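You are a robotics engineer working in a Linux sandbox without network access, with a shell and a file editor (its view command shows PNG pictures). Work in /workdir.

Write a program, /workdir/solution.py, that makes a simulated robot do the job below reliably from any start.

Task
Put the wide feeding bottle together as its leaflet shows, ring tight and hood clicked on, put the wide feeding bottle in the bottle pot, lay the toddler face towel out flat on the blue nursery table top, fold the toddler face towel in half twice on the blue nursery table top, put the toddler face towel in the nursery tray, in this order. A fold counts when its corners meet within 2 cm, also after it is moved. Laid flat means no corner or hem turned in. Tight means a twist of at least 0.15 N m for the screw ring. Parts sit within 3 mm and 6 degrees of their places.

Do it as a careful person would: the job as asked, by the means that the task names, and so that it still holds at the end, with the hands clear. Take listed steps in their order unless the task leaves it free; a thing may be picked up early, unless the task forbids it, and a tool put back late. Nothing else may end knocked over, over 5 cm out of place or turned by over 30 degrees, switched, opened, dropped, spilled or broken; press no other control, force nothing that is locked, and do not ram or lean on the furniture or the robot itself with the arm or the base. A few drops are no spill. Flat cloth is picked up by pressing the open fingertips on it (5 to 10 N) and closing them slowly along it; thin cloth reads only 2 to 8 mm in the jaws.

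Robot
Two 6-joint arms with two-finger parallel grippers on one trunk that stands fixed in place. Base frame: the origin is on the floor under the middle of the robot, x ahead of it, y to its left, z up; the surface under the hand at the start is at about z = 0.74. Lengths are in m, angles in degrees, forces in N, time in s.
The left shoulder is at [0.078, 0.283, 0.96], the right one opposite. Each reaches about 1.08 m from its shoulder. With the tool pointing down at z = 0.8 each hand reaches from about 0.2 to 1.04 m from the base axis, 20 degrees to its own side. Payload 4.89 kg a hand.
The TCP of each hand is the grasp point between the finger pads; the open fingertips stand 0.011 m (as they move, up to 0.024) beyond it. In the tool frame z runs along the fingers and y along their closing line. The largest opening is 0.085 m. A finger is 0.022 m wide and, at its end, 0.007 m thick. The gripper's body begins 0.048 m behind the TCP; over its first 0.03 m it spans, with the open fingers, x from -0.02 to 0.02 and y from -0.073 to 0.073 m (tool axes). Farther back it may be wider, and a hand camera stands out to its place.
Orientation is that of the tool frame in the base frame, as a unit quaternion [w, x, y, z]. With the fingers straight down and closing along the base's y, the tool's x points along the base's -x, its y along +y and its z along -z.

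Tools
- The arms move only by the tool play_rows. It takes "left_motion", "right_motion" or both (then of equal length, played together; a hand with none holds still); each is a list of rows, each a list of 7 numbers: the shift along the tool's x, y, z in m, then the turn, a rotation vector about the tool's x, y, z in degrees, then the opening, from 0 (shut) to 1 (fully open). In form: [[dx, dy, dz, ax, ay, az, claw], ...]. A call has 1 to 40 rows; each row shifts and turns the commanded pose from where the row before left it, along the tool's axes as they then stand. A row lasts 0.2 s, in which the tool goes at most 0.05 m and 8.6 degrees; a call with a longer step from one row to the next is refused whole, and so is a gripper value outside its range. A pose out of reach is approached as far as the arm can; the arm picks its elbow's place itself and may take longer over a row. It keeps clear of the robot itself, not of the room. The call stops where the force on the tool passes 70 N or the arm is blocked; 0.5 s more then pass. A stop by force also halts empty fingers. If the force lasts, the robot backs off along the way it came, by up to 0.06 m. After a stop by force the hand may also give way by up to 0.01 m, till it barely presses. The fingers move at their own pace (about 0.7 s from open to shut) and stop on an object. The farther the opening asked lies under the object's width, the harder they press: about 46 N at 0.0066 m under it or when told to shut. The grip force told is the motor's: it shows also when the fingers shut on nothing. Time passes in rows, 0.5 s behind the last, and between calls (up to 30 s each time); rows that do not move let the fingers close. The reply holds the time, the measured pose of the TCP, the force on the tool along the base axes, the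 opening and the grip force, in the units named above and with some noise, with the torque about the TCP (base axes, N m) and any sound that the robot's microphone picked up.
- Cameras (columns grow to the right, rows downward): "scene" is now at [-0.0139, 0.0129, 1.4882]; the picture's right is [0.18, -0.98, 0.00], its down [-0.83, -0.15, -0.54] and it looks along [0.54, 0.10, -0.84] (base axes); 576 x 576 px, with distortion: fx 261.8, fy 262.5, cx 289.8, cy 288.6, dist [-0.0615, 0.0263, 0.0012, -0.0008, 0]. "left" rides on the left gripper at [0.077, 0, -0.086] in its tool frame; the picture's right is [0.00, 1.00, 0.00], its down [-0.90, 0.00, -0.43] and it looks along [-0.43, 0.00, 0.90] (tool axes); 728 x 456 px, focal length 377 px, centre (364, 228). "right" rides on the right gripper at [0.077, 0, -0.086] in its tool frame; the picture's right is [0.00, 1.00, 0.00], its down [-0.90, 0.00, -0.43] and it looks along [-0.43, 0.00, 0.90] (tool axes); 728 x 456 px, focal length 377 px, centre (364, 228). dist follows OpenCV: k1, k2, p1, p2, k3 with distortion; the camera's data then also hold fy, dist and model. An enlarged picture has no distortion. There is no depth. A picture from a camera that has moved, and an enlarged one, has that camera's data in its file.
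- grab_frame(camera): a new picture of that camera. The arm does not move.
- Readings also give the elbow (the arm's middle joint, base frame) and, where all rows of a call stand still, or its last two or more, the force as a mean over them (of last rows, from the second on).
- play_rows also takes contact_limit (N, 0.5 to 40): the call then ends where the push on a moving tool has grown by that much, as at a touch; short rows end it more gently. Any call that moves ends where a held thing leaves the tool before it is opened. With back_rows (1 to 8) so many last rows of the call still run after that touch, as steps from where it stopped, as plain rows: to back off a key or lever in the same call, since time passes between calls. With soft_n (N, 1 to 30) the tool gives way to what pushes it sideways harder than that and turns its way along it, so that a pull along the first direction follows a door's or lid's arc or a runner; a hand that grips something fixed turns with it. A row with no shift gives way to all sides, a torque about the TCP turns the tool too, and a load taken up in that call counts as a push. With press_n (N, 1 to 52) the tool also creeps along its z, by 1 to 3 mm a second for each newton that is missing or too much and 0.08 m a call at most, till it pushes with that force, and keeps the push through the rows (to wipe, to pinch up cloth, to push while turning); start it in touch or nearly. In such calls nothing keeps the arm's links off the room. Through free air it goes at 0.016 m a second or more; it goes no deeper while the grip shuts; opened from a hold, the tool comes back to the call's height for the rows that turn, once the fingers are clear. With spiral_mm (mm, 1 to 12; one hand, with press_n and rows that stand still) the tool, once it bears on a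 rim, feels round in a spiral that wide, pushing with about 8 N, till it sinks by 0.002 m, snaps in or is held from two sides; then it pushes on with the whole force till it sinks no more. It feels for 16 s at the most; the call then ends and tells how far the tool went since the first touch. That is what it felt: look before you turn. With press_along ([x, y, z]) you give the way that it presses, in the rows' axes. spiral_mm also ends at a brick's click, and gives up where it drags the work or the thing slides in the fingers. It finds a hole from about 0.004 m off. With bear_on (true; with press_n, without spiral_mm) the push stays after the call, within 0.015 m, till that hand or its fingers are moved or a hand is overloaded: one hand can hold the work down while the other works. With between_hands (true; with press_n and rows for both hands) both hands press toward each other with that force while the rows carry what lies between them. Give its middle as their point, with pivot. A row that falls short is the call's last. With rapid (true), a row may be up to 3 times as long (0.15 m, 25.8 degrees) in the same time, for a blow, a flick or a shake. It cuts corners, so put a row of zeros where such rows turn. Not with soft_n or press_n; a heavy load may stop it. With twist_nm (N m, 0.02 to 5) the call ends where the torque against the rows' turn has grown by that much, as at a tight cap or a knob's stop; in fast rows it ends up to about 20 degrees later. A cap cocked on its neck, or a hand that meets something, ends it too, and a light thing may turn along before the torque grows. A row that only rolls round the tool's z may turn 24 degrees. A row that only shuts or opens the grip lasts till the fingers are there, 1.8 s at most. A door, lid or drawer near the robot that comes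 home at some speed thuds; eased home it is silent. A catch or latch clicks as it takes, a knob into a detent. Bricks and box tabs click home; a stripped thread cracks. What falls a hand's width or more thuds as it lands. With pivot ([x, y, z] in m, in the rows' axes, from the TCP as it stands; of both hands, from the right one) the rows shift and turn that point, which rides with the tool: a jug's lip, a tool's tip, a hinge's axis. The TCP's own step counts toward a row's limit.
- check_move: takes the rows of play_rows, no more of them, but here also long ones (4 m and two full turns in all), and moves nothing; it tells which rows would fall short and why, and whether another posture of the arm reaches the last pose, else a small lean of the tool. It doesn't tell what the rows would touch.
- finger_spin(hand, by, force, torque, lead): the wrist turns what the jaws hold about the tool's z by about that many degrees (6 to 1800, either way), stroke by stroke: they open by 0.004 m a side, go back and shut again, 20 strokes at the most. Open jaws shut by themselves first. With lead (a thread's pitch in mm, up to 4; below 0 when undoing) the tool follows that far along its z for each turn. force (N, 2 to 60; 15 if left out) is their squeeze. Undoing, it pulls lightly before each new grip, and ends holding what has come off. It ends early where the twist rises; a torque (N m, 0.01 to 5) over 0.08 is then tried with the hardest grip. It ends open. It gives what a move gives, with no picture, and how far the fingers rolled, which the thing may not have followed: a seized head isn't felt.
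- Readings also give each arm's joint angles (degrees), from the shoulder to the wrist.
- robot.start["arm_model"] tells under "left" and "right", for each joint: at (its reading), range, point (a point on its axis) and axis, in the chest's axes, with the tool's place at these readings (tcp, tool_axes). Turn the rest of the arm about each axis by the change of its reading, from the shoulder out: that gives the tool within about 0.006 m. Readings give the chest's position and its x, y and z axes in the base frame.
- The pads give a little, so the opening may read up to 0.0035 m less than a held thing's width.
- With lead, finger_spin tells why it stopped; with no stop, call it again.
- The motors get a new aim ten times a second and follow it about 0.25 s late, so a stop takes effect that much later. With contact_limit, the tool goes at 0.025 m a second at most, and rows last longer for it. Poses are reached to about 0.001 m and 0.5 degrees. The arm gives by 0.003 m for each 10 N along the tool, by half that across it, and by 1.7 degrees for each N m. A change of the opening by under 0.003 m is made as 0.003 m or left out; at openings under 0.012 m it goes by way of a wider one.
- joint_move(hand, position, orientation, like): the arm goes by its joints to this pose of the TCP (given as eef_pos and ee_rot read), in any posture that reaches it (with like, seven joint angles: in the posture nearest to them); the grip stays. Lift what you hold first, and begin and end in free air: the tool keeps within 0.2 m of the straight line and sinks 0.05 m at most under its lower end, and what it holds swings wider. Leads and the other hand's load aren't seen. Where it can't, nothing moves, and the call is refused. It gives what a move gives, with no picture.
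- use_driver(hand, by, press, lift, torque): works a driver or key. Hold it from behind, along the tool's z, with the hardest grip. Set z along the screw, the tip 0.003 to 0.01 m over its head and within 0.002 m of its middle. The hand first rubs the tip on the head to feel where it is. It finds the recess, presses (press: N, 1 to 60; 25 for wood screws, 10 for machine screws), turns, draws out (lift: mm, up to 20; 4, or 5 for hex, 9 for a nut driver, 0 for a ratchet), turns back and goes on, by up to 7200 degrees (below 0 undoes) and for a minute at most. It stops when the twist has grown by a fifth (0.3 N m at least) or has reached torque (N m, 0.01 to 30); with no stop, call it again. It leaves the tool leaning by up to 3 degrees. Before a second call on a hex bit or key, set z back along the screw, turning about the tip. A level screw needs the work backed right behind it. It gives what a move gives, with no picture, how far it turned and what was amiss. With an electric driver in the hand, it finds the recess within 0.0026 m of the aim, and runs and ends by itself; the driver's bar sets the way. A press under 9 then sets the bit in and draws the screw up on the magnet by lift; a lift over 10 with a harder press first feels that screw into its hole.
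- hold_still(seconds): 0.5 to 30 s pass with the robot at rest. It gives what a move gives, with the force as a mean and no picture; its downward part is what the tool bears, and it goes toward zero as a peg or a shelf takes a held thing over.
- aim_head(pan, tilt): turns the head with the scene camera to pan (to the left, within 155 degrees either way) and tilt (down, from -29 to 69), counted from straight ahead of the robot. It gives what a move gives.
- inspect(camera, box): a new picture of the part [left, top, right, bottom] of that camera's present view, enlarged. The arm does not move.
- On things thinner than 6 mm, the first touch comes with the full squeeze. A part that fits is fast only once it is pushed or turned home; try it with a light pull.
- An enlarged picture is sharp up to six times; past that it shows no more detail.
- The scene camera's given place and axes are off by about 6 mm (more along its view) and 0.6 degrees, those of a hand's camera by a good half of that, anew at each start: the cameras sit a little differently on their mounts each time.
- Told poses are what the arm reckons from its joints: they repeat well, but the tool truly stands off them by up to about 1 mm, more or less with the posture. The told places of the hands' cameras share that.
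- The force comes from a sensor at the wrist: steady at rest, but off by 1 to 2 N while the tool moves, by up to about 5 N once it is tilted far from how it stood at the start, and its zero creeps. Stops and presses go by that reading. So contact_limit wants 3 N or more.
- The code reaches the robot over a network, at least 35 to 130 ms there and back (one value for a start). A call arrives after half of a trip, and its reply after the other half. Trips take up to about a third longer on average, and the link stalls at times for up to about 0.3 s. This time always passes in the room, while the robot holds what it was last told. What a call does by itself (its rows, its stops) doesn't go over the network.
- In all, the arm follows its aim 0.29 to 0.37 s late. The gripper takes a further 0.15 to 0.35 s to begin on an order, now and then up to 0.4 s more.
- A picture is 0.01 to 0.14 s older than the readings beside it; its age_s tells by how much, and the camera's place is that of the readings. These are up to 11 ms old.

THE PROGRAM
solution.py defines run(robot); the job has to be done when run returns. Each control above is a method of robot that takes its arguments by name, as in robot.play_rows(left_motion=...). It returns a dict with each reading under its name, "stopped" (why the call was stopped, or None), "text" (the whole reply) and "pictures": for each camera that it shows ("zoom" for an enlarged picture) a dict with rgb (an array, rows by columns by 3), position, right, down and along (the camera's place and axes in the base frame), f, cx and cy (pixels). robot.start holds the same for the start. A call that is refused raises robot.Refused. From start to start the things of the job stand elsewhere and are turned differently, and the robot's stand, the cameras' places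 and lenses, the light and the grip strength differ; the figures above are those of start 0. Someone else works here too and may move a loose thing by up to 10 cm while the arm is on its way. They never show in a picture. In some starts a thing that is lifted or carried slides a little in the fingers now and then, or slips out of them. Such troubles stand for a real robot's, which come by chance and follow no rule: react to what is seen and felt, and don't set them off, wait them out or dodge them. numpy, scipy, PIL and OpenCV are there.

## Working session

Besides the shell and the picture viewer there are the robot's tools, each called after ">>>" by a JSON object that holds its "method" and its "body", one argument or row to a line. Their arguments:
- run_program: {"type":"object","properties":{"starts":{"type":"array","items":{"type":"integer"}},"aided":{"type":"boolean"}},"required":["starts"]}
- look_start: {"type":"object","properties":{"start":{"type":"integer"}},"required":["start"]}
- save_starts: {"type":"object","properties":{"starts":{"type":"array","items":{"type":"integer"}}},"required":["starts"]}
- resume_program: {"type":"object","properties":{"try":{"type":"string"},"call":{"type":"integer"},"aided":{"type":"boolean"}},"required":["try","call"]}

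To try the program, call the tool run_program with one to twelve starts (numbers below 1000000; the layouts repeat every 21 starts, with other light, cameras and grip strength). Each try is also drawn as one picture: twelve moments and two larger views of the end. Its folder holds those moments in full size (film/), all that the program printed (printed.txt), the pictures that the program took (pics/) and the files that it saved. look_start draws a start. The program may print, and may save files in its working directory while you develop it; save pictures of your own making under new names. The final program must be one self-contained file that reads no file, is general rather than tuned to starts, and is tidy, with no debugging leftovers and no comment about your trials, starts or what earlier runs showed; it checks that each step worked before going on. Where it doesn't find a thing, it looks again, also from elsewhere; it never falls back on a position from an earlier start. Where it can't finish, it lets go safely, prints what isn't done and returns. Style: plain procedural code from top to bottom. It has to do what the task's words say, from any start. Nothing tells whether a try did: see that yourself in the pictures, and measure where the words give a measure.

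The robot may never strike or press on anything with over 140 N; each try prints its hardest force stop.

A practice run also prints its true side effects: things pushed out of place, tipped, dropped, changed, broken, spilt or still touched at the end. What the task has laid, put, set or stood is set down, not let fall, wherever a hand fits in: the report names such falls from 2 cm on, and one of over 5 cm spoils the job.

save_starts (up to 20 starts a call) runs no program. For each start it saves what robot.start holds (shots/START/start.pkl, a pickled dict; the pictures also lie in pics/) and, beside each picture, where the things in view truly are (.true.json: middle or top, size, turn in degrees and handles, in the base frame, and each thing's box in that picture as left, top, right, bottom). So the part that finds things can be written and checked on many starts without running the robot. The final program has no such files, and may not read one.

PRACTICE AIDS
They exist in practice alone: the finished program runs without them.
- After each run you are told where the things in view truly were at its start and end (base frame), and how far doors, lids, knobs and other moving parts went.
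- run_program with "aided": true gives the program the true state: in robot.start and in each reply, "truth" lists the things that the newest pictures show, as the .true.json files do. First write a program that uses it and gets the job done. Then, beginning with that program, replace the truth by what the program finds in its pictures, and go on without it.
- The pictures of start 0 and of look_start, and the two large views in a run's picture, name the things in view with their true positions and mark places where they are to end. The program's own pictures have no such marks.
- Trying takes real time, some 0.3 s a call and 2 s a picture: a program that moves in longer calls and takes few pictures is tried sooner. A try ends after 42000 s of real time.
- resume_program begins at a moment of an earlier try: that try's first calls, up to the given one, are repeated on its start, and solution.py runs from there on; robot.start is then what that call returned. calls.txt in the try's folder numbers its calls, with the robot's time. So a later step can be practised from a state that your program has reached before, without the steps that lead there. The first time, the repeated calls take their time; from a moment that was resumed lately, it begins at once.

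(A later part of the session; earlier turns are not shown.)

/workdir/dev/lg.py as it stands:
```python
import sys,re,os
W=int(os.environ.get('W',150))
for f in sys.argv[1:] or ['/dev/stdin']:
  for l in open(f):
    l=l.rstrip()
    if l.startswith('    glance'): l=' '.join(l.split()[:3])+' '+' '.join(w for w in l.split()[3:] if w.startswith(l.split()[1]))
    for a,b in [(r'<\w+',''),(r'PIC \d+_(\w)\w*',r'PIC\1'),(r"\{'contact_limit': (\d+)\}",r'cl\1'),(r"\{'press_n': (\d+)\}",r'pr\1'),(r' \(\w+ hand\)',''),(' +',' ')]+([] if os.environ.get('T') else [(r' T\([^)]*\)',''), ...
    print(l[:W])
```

```bash
cd /workdir; cat dev/s5c_fold.py; cat dev/fl.py; cat dev/tl.sh; ls runs | tail -20
```

```text
# ---------------------------------------------------------------- folding the towel

def hem_grips(tips, inward):
    """Pinches, by hand, at both ends of the hem between a left and a right corner, and whether both can be made."""
    hem = unit(tips[1] - tips[0])
    grips = {hand: edge_grip(tip + INSET * SIDE[hand] * hem, inward, bearing(SIDE[hand] * hem))
             for hand, tip in zip(HANDS, tips)}
    return grips, all([can_grip(hand, grip) for hand, grip in grips.items()])


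def fold_gauge(robot, hand, way, inset):
    """Measures an unfinished fold from the hand that holds it about that far in from the side hem. Gives the corner
    that it heads for and how far behind the hand the crease lies, or None if the corner isn't there."""
    view = hand_view(robot, hand, half=0.18, z=CLOTH)
    points, outward = grid((0, 0), 0.18, 0.001)[view['cloth'] > 0], -heading(AIM[hand][3])
    points = points[points @ outward < np.linalg.norm(inset) + 0.035]
    if np.sum(points @ way > 0.025) < 200:
        return None
    side = np.sort(points[points @ way > 0.025] @ outward)[-30]
    band = np.sort(points[np.abs(points @ outward - side + 0.018) < 0.018] @ way)
    return tcp(hand)[:2] + band[-10] * way + side * outward, -band[10]


def swing_over(robot, stays, insets, way, length, low, still_to_go):
    """Folds the pinched hem over, in an arc flat enough to leave the rest where it lies, down to the height low. Each
    hand keeps its inset to the side of the corner that stays, and goes the last bit by sight: still_to_go tells how
    far, from the distances to that corner and to the crease. Gives where those corners lie, or None if it went amiss."""
    starts, high = {hand: tcp(hand)[:2] for hand in stays}, low + 0.15 * length - 0.01
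    ends = {hand: stays[hand] + insets[hand] - (0.04 + 0.14 * length) * way for hand in stays}
    play(robot, [{hand: to(start + part * (ends[hand] - start), z, step=0.018) for hand, start in starts.items()}
                 for part, z in ((0.15, low + 0.01), (0.45, high), (0.65, high), (1, low), (1, low))])
    for _ in range(6):
        seen = {hand: fold_gauge(robot, hand, way, insets[hand]) for hand in stays}
        if None in seen.values() or not all(map(has_cloth, stays)):
            return None
        stays = {hand: corner for hand, (corner, _) in seen.items()}
        offs = {hand: stays[hand] + insets[hand] - tcp(hand)[:2] for hand in stays}
        aheads = {hand: still_to_go(offs[hand] @ way, crease) for hand, (_, crease) in seen.items()}
        held_back = min(0, *aheads.values()) / 2
        shifts = {hand: way * np.clip(min(aheads[hand] + held_back, off @ way - 0.03), 0, 0.018)
                  + across(way) * (off @ across(way)) for hand, off in offs.items()}
        longest = max(map(np.linalg.norm, shifts.values()))
        if longest > 0.06:
            return None
        play(robot, [{hand: to(AIM[hand][:2] + shift, step=0.008) for hand, shift in shifts.items()},
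                     {hand: to() for hand in stays}])
        if longest < 0.004:
            break
    return stays


def stacked_corners(robot, hand, place, way, layers):
    """Looks at the corners that lie stacked at a place. Gives the topmost one and the two that stand out most, from
    that place: along the way, and toward the side of the hand's camera."""
    axes = np.array([way, across(way) * np.sign(across(way) @ -heading(AIM[hand][3]))])
    view = hand_view(robot, hand, place, 0.12, TABLE + 0.005 * layers)
    spots = grid((-0.01, -0.01), 0.045, 0.001)
    top, every = (spots[sample(view, seen['cloth'], place + spots @ axes) > 0]
                  for seen in (top_layer(view, place + grid((-0.048, -0.048), 0.012, 0.002) @ axes), view))
    if min(len(top), len(every)) < 200:
        return -0.06 * np.eye(3, 2)
    return np.array([top[np.argmax(top.sum(1))], *every[np.argmax(every @ heading([20, 70]).T, axis=0)]])


def spread_of(corners):
    return np.linalg.norm(corners - corners[:, None], axis=-1).max()


def folded_box(robot, depth, width, layers):
    """The corners, in the order of box_of, if the towel lies as a tidy oblong of about that size; else None."""
    outline, area = look_at_towel(robot, CLOTH + 0.0025 * layers)
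    box = box_of(outline)
    sides = np.linalg.norm(box[[2, 1]] - box[0], axis=1)
    return box if np.abs(sides - 0.008 - (depth, width)).max() < 0.025 and area > 0.83 * sides.prod() else None


def fold_lengthwise(robot, tips):
    """Folds the flat towel with both hands, its far hem onto the near one, till the crease lies halfway. The upper
    layer is put down a little to the right, since the second fold will push its left end out. Gives, for the left end
    and the right, how far the upper corner will then lie off the lower one (to the right, to the front), or None."""
    stays, moves = tips.reshape(2, 2, 2)
    hem, way = unit(stays[1] - stays[0]), unit((stays - moves).sum(0))
    grips, possible = hem_grips(moves, way)
    if not possible or not hem_grips(stays - 0.03 * way, -way)[1]:
        return None
    hover(robot, grips)
    seen = [corner_below(robot, hand, tip) for hand, tip in zip(HANDS, moves)]
    if None in seen:
        return None
    lower = None
    if pinch(robot, hem_grips(np.array([outermost(corner, way) for corner in seen]), way)[0], TABLE + 0.033):
        insets = {hand: ((INSET - 0.003) * SIDE[hand] + PUSHED_OUT / 2 - 0.001) * hem for hand in HANDS}
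        lower = swing_over(robot, dict(zip(HANDS, stays)), insets, way, TOWEL[0], TABLE + 0.061,
                           lambda corner, crease: 1.6 * (corner + crease - TOWEL[0] / 2))
        play(robot, [{hand: to(AIM[hand][:2] + 0.008 * way, lean=lean_toward(hand, way, 25)) for hand in HANDS},
                     {hand: to(z=TABLE + 0.043, step=0.01) for hand in HANDS}])
    let_go(robot, HANDS, 0.075)
    if not lower:
        return None
    left, right = (stacked_corners(robot, hand, lower[hand], way, 2)[:, ::-1] for hand in HANDS)
    under = left[2] if left[2, 0] > left[0, 0] + 0.006 else 0
    return np.array([left[0] - under + (PUSHED_OUT, 0), right[0]])


def fold_across(robot, offsets):
    """Folds the left end of the strip onto its right end, with one hand that takes both layers. Gives how far apart
    the four corners then lie, from what shows of them and the offsets that the first fold left."""
    for attempt in range(4):
        box = folded_box(robot, TOWEL[0] / 2, TOWEL[1], 2)
        if box is None:
            break
        tips, creases = box.reshape(2, 2, 2)
        way, inset = unit(tips[1] - tips[0]), 0.45 * (creases - tips).mean(0)
        hand = 'left' if reach('left', tips[1] + inset) < max(0.85, reach('right', tips[0] + inset)) else 'right'
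        grip = edge_grip(tips[0] + inset, way, bearing(inset), 6 + attempt, 0.05, 0.07)
        can_grip(hand, grip)
        hover(robot, {hand: grip}, 0.83)
        seen = corner_below(robot, hand, tips[0])
        if seen is None:
            continue
        for key in ('start', 'end'):
            grip[key] = grip[key] + outermost(seen, way) - tips[0]
        if pinch(robot, {hand: grip}, TABLE + 0.036) and jaws(hand) > 0.0058:
            inset = (tcp(hand)[:2] - outermost(seen, way)) @ across(way) + np.diff(np.abs(offsets[:, 1]))[0] / 2
            lower = swing_over(robot, {hand: tips[1]}, {hand: inset * across(way)}, way, TOWEL[1], TABLE + 0.072,
                               lambda corner, crease: corner - 0.059)
            go(robot, hand, to(z=TABLE + 0.052, step=0.01))
            let_go(robot, [hand])
            if not lower:
                break
            shown, bottom = stacked_corners(robot, hand, lower[hand], way, 4), -np.maximum(offsets[1], 0)
            return spread_of(np.array([*shown, shown[0] + offsets[0], bottom, bottom + offsets[1]]))
        let_go(robot, [hand], grip['gap'])
    return np.inf


def lay_folded(robot, length, middle, yaw):
    """Lifts the folded towel by its last fold and lays it on the tray's floor, loose ends first. The hand leans back
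    as far as makes up for how the layers shift on each other in the bend."""
    back, hang, floor, lean = heading(yaw + 90), length - 0.03, TABLE + 0.004, 28 * np.sign(AIM['right'][5])
    end = middle + back * (length / 2 - 0.046)
    start, high = end - back * (hang + 0.02), TABLE + hang + 0.08
    if 'pot' in PLACE and gap_to('pot', np.linspace(AIM['right'][:2], start, 20)).min() < 0.09:
        high = TABLE + hang + height_of('bottle') + 0.03
    go(robot, 'right', to(AIM['right'][:2] - heading(AIM['right'][3] + 90) * hang / 2, TABLE + hang, step=0.015),
       to(z=high, step=0.03), to(start, high, yaw, lean=lean, step=0.03), to(), to(), to(z=floor + hang + 0.006, step=0.015),
       to(start + 0.03 * back, floor + hang - 0.019, lean=lean, step=0.015), to(end, floor + 0.046, lean=lean, step=0.015), to())
    kept = has_cloth('right')
    let_go(robot, ['right'], 0.04)
    return kept


def grip_folded(robot):
    """Pinches all the layers at the last fold. Gives the folded towel's length, or None."""
    for _ in range(3):
        box = folded_box(robot, TOWEL[0] / 2, TOWEL[1] / 2, 4)
        if box is None:
            return None
        left, right = box[::2].mean(0), box[1::2].mean(0)
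        grip = edge_grip(left, unit(right - left), bearing(across(right - left)), 10, 0.06, FULLY_OPEN)
        hover(robot, {'right': grip}, 0.83)
        if pinch(robot, {'right': grip}, TABLE + 0.04) and jaws('right') > 0.0085:
            return np.linalg.norm(right - left)
        let_go(robot, ['right'], FULLY_OPEN)
    return None


def put_in_tray(robot):
    """Lays the folded towel in the tray. Gives how far apart its corners lie there."""
    length, yaw = grip_folded(robot), (PLACE['tray'][2] + 45) % 90 - 45
    if length is None or not lay_folded(robot, length, PLACE['tray'][:2], yaw):
        return np.inf
    box = folded_box(robot, TOWEL[0] / 2 + 0.006, TOWEL[1] / 2, 6)
    if box is None or gap_to('tray', box).max() > 0.012:
        return np.inf
    way = unit(box[1] - box[0])
    travel(robot, 'right', box[1] + 0.03 * across(way), bearing(across(way)))
    return spread_of(stacked_corners(robot, 'right', box[1], way, 5))


def do_towel(robot):
    """Spreads, folds and trays the towel, and starts over as soon as its corners do not meet."""
    for attempt, limit in enumerate(LIMITS):
        offsets = fold_lengthwise(robot, spread_towel(robot, attempt > 0))
        if offsets is not None and np.linalg.norm(offsets, axis=1).max() < limit:
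            on_table = fold_across(robot, offsets)
            in_tray = put_in_tray(robot) if on_table < limit else np.inf
            if in_tray < limit + 0.001:
                return max(on_table, in_tray)
    raise GiveUp('the towel is not folded in the tray')
"""fold log: only the lines that tell about folds; corner offsets in the towel's frame"""
import sys,re,subprocess,numpy as np,os
for d in sys.argv[1:]:
    out=subprocess.run(['python3','/workdir/dev/lg.py',d+'/log.txt'],capture_output=True,text=True,env=dict(os.environ,W='400')).stdout.split('\n')
    for l in out:
        if re.search(r'hover|park|survey|look_at_towel area',l) or re.fullmatch(r'#\d+ PIC\w',l): continue
        l=re.sub(r' (bottle|sleeve|vent|teat|ring|hood|pot)\([^)]*\)','',l)
        m=re.search(r'towel ((\([^)]*\) ){4})',l)
        if m:
            c=np.array([[float(v) for v in q.split(',')] for q in re.findall(r'\(([^)]*)\)',m.group(1))])
            dd=np.linalg.norm(c[:,None,:2]-c[:,:2],axis=-1)
            if dd.max()<70: l+=f' SPREAD {dd.max():.0f}'
        print(l[:170])
#!/bin/bash
# brief towel log
for d in "$@"; do echo "=== $d"; W=${W:-165} python3 /workdir/dev/lg.py $d/log.txt | sed -E 's/ (bottle|sleeve|vent|teat|ring|hood|pot)\([^)]*\)//g' | sed -n '/CLEARED\|BOTTLE DONE/,/Traceback/p' | grep -v -E "^#[0-9]+ PIC.$|survey|hover|park|pinch:|look:|PIC[lr] |change_hands:|take_diagonal:|box_of|let_go:|draw_taut:|lay_flat:|towel_place|pinch_middle:" | awk '/lowest_tip \(/{l=$0;next} /take_lowest_tip:/{if(l!=""){print $1,$2,"tip",$4,$5; l=""}; next} {print}'; done
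025_start13
025_start3
025_start7
026_start0
026_start11
026_start14
026_start20
026_start7
026_start9
027_start1
027_start10
027_start16
027_start2
027_start5
028_start12
028_start14
028_start15
028_start17
028_start19
028_start8
```

```bash
cd /workdir
for s in 14 15 17 19; do echo "=== $s"; python3 dev/fl.py runs/028_start$s | grep -E "SPREAD|=>|stacked|towel \(" | awk '/fold_lengthwise|stacked|SPREAD|fold_across|put_in_tray/' | head -30; done
```

```text
=== 14
 stacked_corners l at(486,268) (3,-14) (3,-17) (-6,2)
 stacked_corners r at(465,-67) (-3,8) (1,-1) (-4,8)
 fold_lengthwise => 10,9,8,-3
#280 PICl towel (468,-71,748) (463,-61,743) (461,-60,763) (457,-70,754) open 0.28 SPREAD 13
 stacked_corners l at(462,-74) (-13,3) (-4,2) (-8,6)
 fold_across => 15
#291 PICs towel (470,-73,748) (464,-63,743) (462,-62,762) (459,-72,754) open 0.22 SPREAD 14
#294 PICs towel (600,-331,752) (597,-327,747) (588,-316,766) (598,-332,760) open 0.22 SPREAD 19
 stacked_corners r at(588,-339) (-25,-1) (-5,-13) (-25,-1)
 put_in_tray => 23
#317 PICl towel (592,-90,1343) (587,-78,1334) (585,-119,1376) (598,-105,1354) open 0.14 SPREAD 41
#329 PICr towel (545,89,1318) (567,96,1285) (529,60,1346) (529,63,1313) open 0.14 SPREAD 52
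#331 PICr towel (548,88,1317) (575,91,1281) (531,61,1345) (533,65,1312) open 0.14 SPREAD 53
#333 PICr towel (548,87,1316) (574,92,1282) (530,59,1345) (531,62,1312) open 0.14 SPREAD 55
#335 PICr towel (546,90,1318) (574,95,1283) (528,60,1346) (529,63,1313) open 0.14 SPREAD 58
#341 PICl towel (516,-61,1430) (573,-53,1392) (524,-13,1395) (522,-43,1464) open 0.11 SPREAD 63
#343 PICl towel (515,-61,1431) (574,-52,1392) (524,-16,1393) (522,-43,1464) open 0.11 SPREAD 62
#345 PICl towel (516,-60,1429) (574,-52,1392) (525,-10,1393) (522,-43,1464) open 0.11 SPREAD 65
#347 PICl towel (516,-61,1430) (574,-52,1392) (525,-13,1392) (522,-43,1464) open 0.11 SPREAD 63
#355 PICr towel (539,78,1382) (567,101,1362) (535,39,1449) (530,49,1375) open 0.12 SPREAD 70
#357 PICr towel (539,76,1381) (572,96,1361) (536,40,1449) (527,45,1376) open 0.13 SPREAD 68
 stacked_corners l at(483,253) (-46,-17) (-4,0) (-7,2)
 stacked_corners r at(456,-81) (-31,-10) (-3,2) (-4,3)
 fold_lengthwise => 7,-39,-10,-31
=== 15
 stacked_corners l at(446,251) (-7,-15) (-12,0) (-13,1)
 stacked_corners r at(487,-84) (-8,15) (-3,2) (-11,14)
 fold_lengthwise => 10,6,15,-8
#294 PICl towel (486,-81,743) (495,-93,749) (489,-96,754) (490,-88,762) open 0.27 SPREAD 15
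 stacked_corners l at(489,-97) (-7,-1) (-2,0) (-3,1)
 fold_across => 19
#308 PICs towel (565,-330,748) (563,-310,754) (567,-315,760) (567,-307,766) open 0.23 SPREAD 23
 stacked_corners r at(550,-328) (-22,-15) (1,-12) (0,-11)
 put_in_tray => 23
=== 17
 stacked_corners l at(393,99) (-2,-11) (-2,1) (-3,2)
 stacked_corners r at(442,-234) (-5,9) (-6,8) (-7,9)
 fold_lengthwise => 13,1,9,-5
#251 PICl towel (442,-228,743) (446,-237,749) (452,-246,754) (445,-231,764) open 0.27 SPREAD 21
 stacked_corners l at(444,-242) (-12,-1) (2,-6) (-8,-1)
 fold_across => 15
#265 PICs towel (541,-446,747) (539,-443,755) (551,-455,759) (540,-439,767) open 0.23 SPREAD 19
 stacked_corners r at(531,-459) (-23,-7) (-5,-19) (-16,-5)
 put_in_tray => 22
#288 PICl towel (582,-77,1312) (595,-91,1323) (599,-96,1336) (593,-117,1358) open 0.13 SPREAD 41
#326 PICr towel (571,78,1413) (601,55,1404) (558,38,1295) (541,36,1328) open 0.15 SPREAD 63
#328 PICr towel (571,78,1413) (601,55,1404) (598,19,1295) (577,30,1313) open 0.12 SPREAD 65
#355 PICr towel (571,78,1413) (601,55,1404) (536,51,1294) (533,55,1318) open 0.16 SPREAD 68
#359 PICr towel (571,77,1413) (601,55,1404) (560,37,1291) (546,38,1323) open 0.15 SPREAD 58
#361 PICr towel (571,78,1413) (602,55,1404) (600,20,1297) (583,26,1316) open 0.12 SPREAD 65
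=== 19
#193 PICl towel (573,-83,1242) (584,-15,1121) (561,-69,1220) (592,-70,1384) open 0.18 SPREAD 69
 stacked_corners l at(506,363) (-10,-19) (-7,-1) (-8,0)
 stacked_corners r at(465,30) (-8,10) (-1,0) (-11,11)
 fold_lengthwise => 7,-2,10,-8
#391 PICl towel (466,37,743) (471,22,748) (471,19,754) (470,28,763) open 0.27 SPREAD 19
 stacked_corners l at(464,18) (-11,-4) (-3,-7) (-21,1)
 fold_across => 23
#406 PICr towel (567,80,1303) (555,62,1309) (548,61,1320) (527,64,1339) open 0.14 SPREAD 43
#410 PICr towel (570,82,1302) (558,64,1308) (550,62,1319) (528,64,1338) open 0.13 SPREAD 46
#412 PICr towel (568,81,1303) (556,63,1309) (549,62,1320) (528,64,1339) open 0.13 SPREAD 43
#455 PICl towel (589,-43,1401) (555,-74,1352) (546,-14,1132) (530,-71,1166) open 0.12 SPREAD 65
#457 PICl towel (589,-43,1401) (555,-76,1352) (554,-15,1132) (534,-68,1165) open 0.12 SPREAD 61
#459 PICl towel (589,-43,1401) (555,-74,1352) (552,-15,1132) (533,-69,1165) open 0.12 SPREAD 62
```

```bash
cd /workdir; cat dev/cr6.py; python3 dev/cr6.py runs/028_start14 runs/028_start15 runs/028_start17 runs/028_start19 2>&1 | tail -60
```

```text
"""replays fold_gauge and stacked_corners on saved pictures"""
import sys,pickle,glob,re,numpy as np,cv2
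src=''.join(open('/workdir/dev/'+f).read() for f in('s1_head.py','s2_vision.py','s3_move.py','s5a_cloth.py','s5b_towel.py','s5c_fold.py')); exec(src)
class R:
    def grab_frame(s,camera): return {'pictures':{camera:s.p}}
rob=R()
for d in sys.argv[1:]:
    L=open(d+'/log.txt').read().split('\n')
    for i,l in enumerate(L):
        m=re.match(r'#\d+ PIC (\d+_([lr])_(resting_corner|fold_gauge|layer_ends|stacked_corners)_(\w+))',l)
        if not m: continue
        p,tr,st=pickle.load(open(f'{d}/{m[1]}.pkl','rb')); rob.p=p; h={'l':'left','r':'right'}[m[2]]
        AIM.update(st['AIM']); READING.update(st['R']); SCENE.update(st['shift'])
        c=[np.array(q['own_corners']) for q in tr or [] if 'own_corners' in q]; c=c[0] if c else None
        way=heading(AIM[h][3]+90); A=abs(way[0])>.7 and 'tray' not in m[4]; way*=-np.sign(way[0 if A else 1])
        if m[3] in('resting_corner','fold_gauge'):
            r=fold_gauge(rob,h,way,.03 if A else .065)
            if r: f=1000*(r[0]-tcp(h)[:2])@way; print(d[5:],m[1][:5],'A' if A else 'B','front %.0f back %.0f d %.0f'%(f,1000*r[1],f+1000*r[1]))
        else:
            at=np.array([float(v) for v in re.search(r'at\(([^)]*)\)',L[i+1])[1].split(',')])/1000
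            r=stacked_corners(rob,h,at,way,{'fold_lengthwise':2,'fold_across':4,'put_in_tray':5}[m[4]])
            ax=np.array([way,across(way)*np.sign(across(way)@-heading(AIM[h][3]))])
            t=None if c is None else (c[np.argsort(-c[:,2]),:2]-at)@ax.T
            if t is not None: t=t[np.linalg.norm(t,axis=1)<.1]
            print(d[5:],m[1][:5],m[4],(1000*r).round().astype(int).tolist(),'spread %.0f'%(1000*spread_of(r)),'' if t is None else f'TRUE {(1000*t).round().astype(int).tolist()} {1000*spread_of(t):.0f}')
028_start14 241_l A front 73 back 68 d 141
028_start14 242_r A front 80 back 66 d 145
028_start14 244_l A front 59 back 79 d 138
028_start14 245_r A front 62 back 72 d 134
028_start14 247_l A front 49 back 86 d 135
028_start14 248_r A front 61 back 73 d 134
028_start14 250_l A front 45 back 87 d 132
028_start14 251_r A front 59 back 75 d 134
Traceback (most recent call last):
  File "/workdir/dev/cr6.py", line 12, in <module>
    p,tr,st=pickle.load(open(f'{d}/{m[1]}.pkl','rb')); rob.p=p; h={'l':'left','r':'right'}[m[2]]
                        ~~~~^^^^^^^^^^^^^^^^^^^^^^^^
FileNotFoundError: [Errno 2] No such file or directory: 'runs/028_start14/256_l_stacked_corners__genexpr.pkl'
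```

```bash
cd /workdir; ls runs | tr '\n' ' '; echo; ls runs/028_start14 | sed -n '1,400p' | grep -v pkl | tr '\n' ' ' | cut -c1-6000
```

```text
003_start0 004_start0 005_start0 005_start12 005_start6 006_start0 007_start0 007_start12 007_start13 007_start15 007_start16 007_start2 007_start3 007_start6 007_start8 008_start0 008_start10 008_start12 008_start13 008_start16 008_start17 008_start18 008_start19 008_start2 008_start20 008_start3 008_start6 009_start0 009_start13 009_start18 009_start3 009_start6 009_start9 010_start9 011_start9 012_start0 013_start0 013_start13 013_start18 013_start3 013_start6 013_start9 014_start3 015_start3 016_start3 017_start3 018_start3 019_start3 020_start1 020_start11 020_start14 020_start16 020_start3 020_start4 020_start6 020_start8 021_start4 022_start4 023_start4 024_start21 024_start24 024_start29 024_start32 025_start0 025_start13 025_start3 025_start7 026_start0 026_start11 026_start14 026_start20 026_start7 026_start9 027_start1 027_start10 027_start16 027_start2 027_start5 028_start12 028_start14 028_start15 028_start17 028_start19 028_start8 
002_s_begin_experiment.jpg 003_s_survey_begin.jpg 005_r_glance_close_on.jpg 008_r_close_on_stand_bottle_clear.jpg 015_r_glance_close_on.jpg 018_r_close_on_fetch.jpg 020_r_glance_close_on.jpg 022_r_glance_close_on.jpg 025_r_close_on_fetch.jpg 030_r_glance_close_on.jpg 033_r_close_on_fetch.jpg 037_r_bring_over_bottle_mount_sleeve.jpg 043_r_seen_on_bottle_mount_sleeve.jpg 044_r_seen_on_bottle_mount_sleeve.jpg 046_r_glance_close_on.jpg 049_r_close_on_fetch.jpg 054_r_glance_close_on.jpg 057_r_close_on_fetch.jpg 061_r_bring_over_bottle_mount_on_neck.jpg 065_r_seen_on_bottle_mount_on_neck.jpg 067_r_glance_close_on.jpg 070_r_close_on_fetch.jpg 074_r_bring_over_bottle_mount_on_neck.jpg 078_r_seen_on_bottle_mount_on_neck.jpg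 080_r_glance_close_on.jpg 083_r_close_on_fetch.jpg 088_r_glance_close_on.jpg 091_r_close_on_fetch.jpg 096_r_bring_over_bottle_start_ring.jpg 101_r_start_ring_experiment.jpg 103_r_start_ring_experiment.jpg 116_r_seen_on_bottle_tighten_ring.jpg 119_l_glance_close_on.jpg 122_l_close_on_fetch.jpg 130_r_glance_close_on.jpg 133_r_close_on_fetch.jpg 138_r_bring_over_bottle_mount_hood.jpg 144_r_glance_put_in_pot.jpg 147_r_put_in_pot_experiment.jpg 152_s_look_at_towel_spread_towel.jpg 153_s_look_at_towel_spread_towel.jpg 154_s_look_at_towel_pinch_middle.jpg 155_s_look_at_towel_pinch_middle.jpg 158_l_pinch_middle_spread_towel.jpg 168_r_take_lowest_tip_take_lowest_tip.jpg 170_r_take_lowest_tip_take_lowest_tip.jpg 172_r_take_lowest_tip_take_lowest_tip.jpg 174_r_take_lowest_tip_take_lowest_tip.jpg 181_l_take_lowest_tip_take_lowest_tip.jpg 183_l_take_lowest_tip_take_lowest_tip.jpg 185_l_take_lowest_tip_take_lowest_tip.jpg 187_l_take_lowest_tip_take_lowest_tip.jpg 192_s_take_long_hem_spread_towel.jpg 196_l_corner_below_pinch_corners.jpg 202_s_pinch_pinch_corners.jpg 206_s_draw_taut_lay_flat.jpg 210_s_look_at_towel_spread_towel.jpg 211_s_look_at_towel_spread_towel.jpg 214_l_corner_below_pinch_corners.jpg 215_r_corner_below_pinch_corners.jpg 221_s_pinch_pinch_corners.jpg 225_s_draw_taut_lay_flat.jpg 229_s_look_at_towel_spread_towel.jpg 230_s_look_at_towel_spread_towel.jpg 233_l_corner_below_fold_lengthwise.jpg 234_r_corner_below_fold_lengthwise.jpg 239_s_pinch_fold_lengthwise.jpg 241_l_fold_gauge_swing_over.jpg 242_r_fold_gauge_swing_over.jpg 244_l_fold_gauge_swing_over.jpg 245_r_fold_gauge_swing_over.jpg 247_l_fold_gauge_swing_over.jpg 248_r_fold_gauge_swing_over.jpg 250_l_fold_gauge_swing_over.jpg 251_r_fold_gauge_swing_over.jpg 254_s_let_go_fold_lengthwise.jpg 256_l_stacked_corners__genexpr>.jpg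 257_r_stacked_corners__genexpr>.jpg 259_s_look_at_towel_folded_box.jpg 260_s_look_at_towel_folded_box.jpg 263_l_corner_below_fold_across.jpg 269_s_pinch_fold_across.jpg 271_l_fold_gauge_swing_over.jpg 273_l_fold_gauge_swing_over.jpg 275_l_fold_gauge_swing_over.jpg 278_s_let_go_fold_across.jpg 280_l_stacked_corners_fold_across.jpg 282_s_look_at_towel_folded_box.jpg 283_s_look_at_towel_folded_box.jpg 291_s_pinch_grip_folded.jpg 294_s_let_go_lay_folded.jpg 297_s_look_at_towel_folded_box.jpg 298_s_look_at_towel_folded_box.jpg 300_r_stacked_corners_put_in_tray.jpg 302_s_look_at_towel_spread_towel.jpg 303_s_look_at_towel_spread_towel.jpg 304_s_look_at_towel_pinch_middle.jpg 305_s_look_at_towel_pinch_middle.jpg 308_r_pinch_middle_spread_towel.jpg 317_l_take_lowest_tip_take_lowest_tip.jpg 319_l_take_lowest_tip_take_lowest_tip.jpg 321_l_take_lowest_tip_take_lowest_tip.jpg 323_l_take_lowest_tip_take_lowest_tip.jpg 329_r_take_lowest_tip_take_lowest_tip.jpg 331_r_take_lowest_tip_take_lowest_tip.jpg 333_r_take_lowest_tip_take_lowest_tip.jpg 335_r_take_lowest_tip_take_lowest_tip.jpg 341_l_take_lowest_tip_take_lowest_tip.jpg 343_l_take_lowest_tip_take_lowest_tip.jpg 345_l_take_lowest_tip_take_lowest_tip.jpg 347_l_take_lowest_tip_take_lowest_tip.jpg 353_r_take_lowest_tip_take_lowest_tip.jpg 355_r_take_lowest_tip_take_lowest_tip.jpg 357_r_take_lowest_tip_take_lowest_tip.jpg 359_r_take_lowest_tip_take_lowest_tip.jpg 365_l_take_lowest_tip_take_lowest_tip.jpg 367_l_take_lowest_tip_take_lowest_tip.jpg 369_l_take_lowest_tip_take_lowest_tip.jpg 371_l_take_lowest_tip_take_lowest_tip.jpg 378_r_take_lowest_tip_take_lowest_tip.jpg 380_r_take_lowest_tip_take_lowest_tip.jpg 382_r_take_lowest_tip_take_lowest_tip.jpg 384_r_take_lowest_tip_take_lowest_tip.jpg 391_l_take_lowest_tip_take_lowest_tip.jpg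 393_l_take_lowest_tip_take_lowest_tip.jpg 395_l_take_lowest_tip_take_lowest_tip.jpg 397_l_take_lowest_tip_take_lowest_tip.jpg 404_r_take_lowest_tip_take_lowest_tip.jpg 406_r_take_lowest_tip_take_lowest_tip.jpg 408_r_take_lowest_tip_take_lowest_tip.jpg 410_r_take_lowest_tip_take_lowest_tip.jpg 421_s_look_at_towel_spread_towel.jpg 422_s_look_at_towel_spread_towel.jpg 425_l_pinch_middle_spread_towel.jpg 434_r_take_lowest_tip_take_lowest_tip.jpg 436_r_take_lowest_tip_take_lowest_tip.jpg 438_r_take_lowest_tip_take_lowest_tip.jpg 440_r_take_lowest_tip_take_lowest_tip.jpg 446_l_take_lowest_tip_take_lowest_tip.jpg 448_l_take_lowest_tip_take_lowest_tip.jpg 450_l_take_lowest_tip_take_lowest_tip.jpg 452_l_take_lowest_tip_take_lowest_tip.jpg 457_s_take_long_hem_spread_towel.jpg 461_l_corner_below_pinch_corners.jpg 467_s_pinch_pinch_corners.jpg 471_s_draw_taut_lay_flat.jpg 475_s_look_at_towel_spread_towel.jpg 476_s_look_at_towel_spread_towel.jpg 479_l_corner_below_pinch_corners.jpg 480_r_corner_below_pinch_corners.jpg 486_s_pinch_pinch_corners.jpg 490_s_draw_taut_lay_flat.jpg 494_s_look_at_towel_spread_towel.jpg 495_s_look_at_towel_spread_towel.jpg 498_l_corner_below_fold_lengthwise.jpg 499_r_corner_below_fold_lengthwise.jpg 504_s_pinch_fold_lengthwise.jpg 506_l_fold_gauge_swing_over.jpg 507_r_fold_gauge_swing_over.jpg 509_l_fold_gauge_swing_over.jpg 510_r_fold_gauge_swing_over.jpg 512_l_fold_gauge_swing_over.jpg 513_r_fold_gauge_swing_over.jpg 515_l_fold_gauge_swing_over.jpg 516_r_fold_gauge_swing_over.jpg 518_l_fold_gauge_swing_over.jpg 519_r_fold_gauge_swing_over.jpg 521_l_fold_gauge_swing_over.jpg 522_r_fold_gauge_swing_over.jpg 525_s_let_go_f
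```

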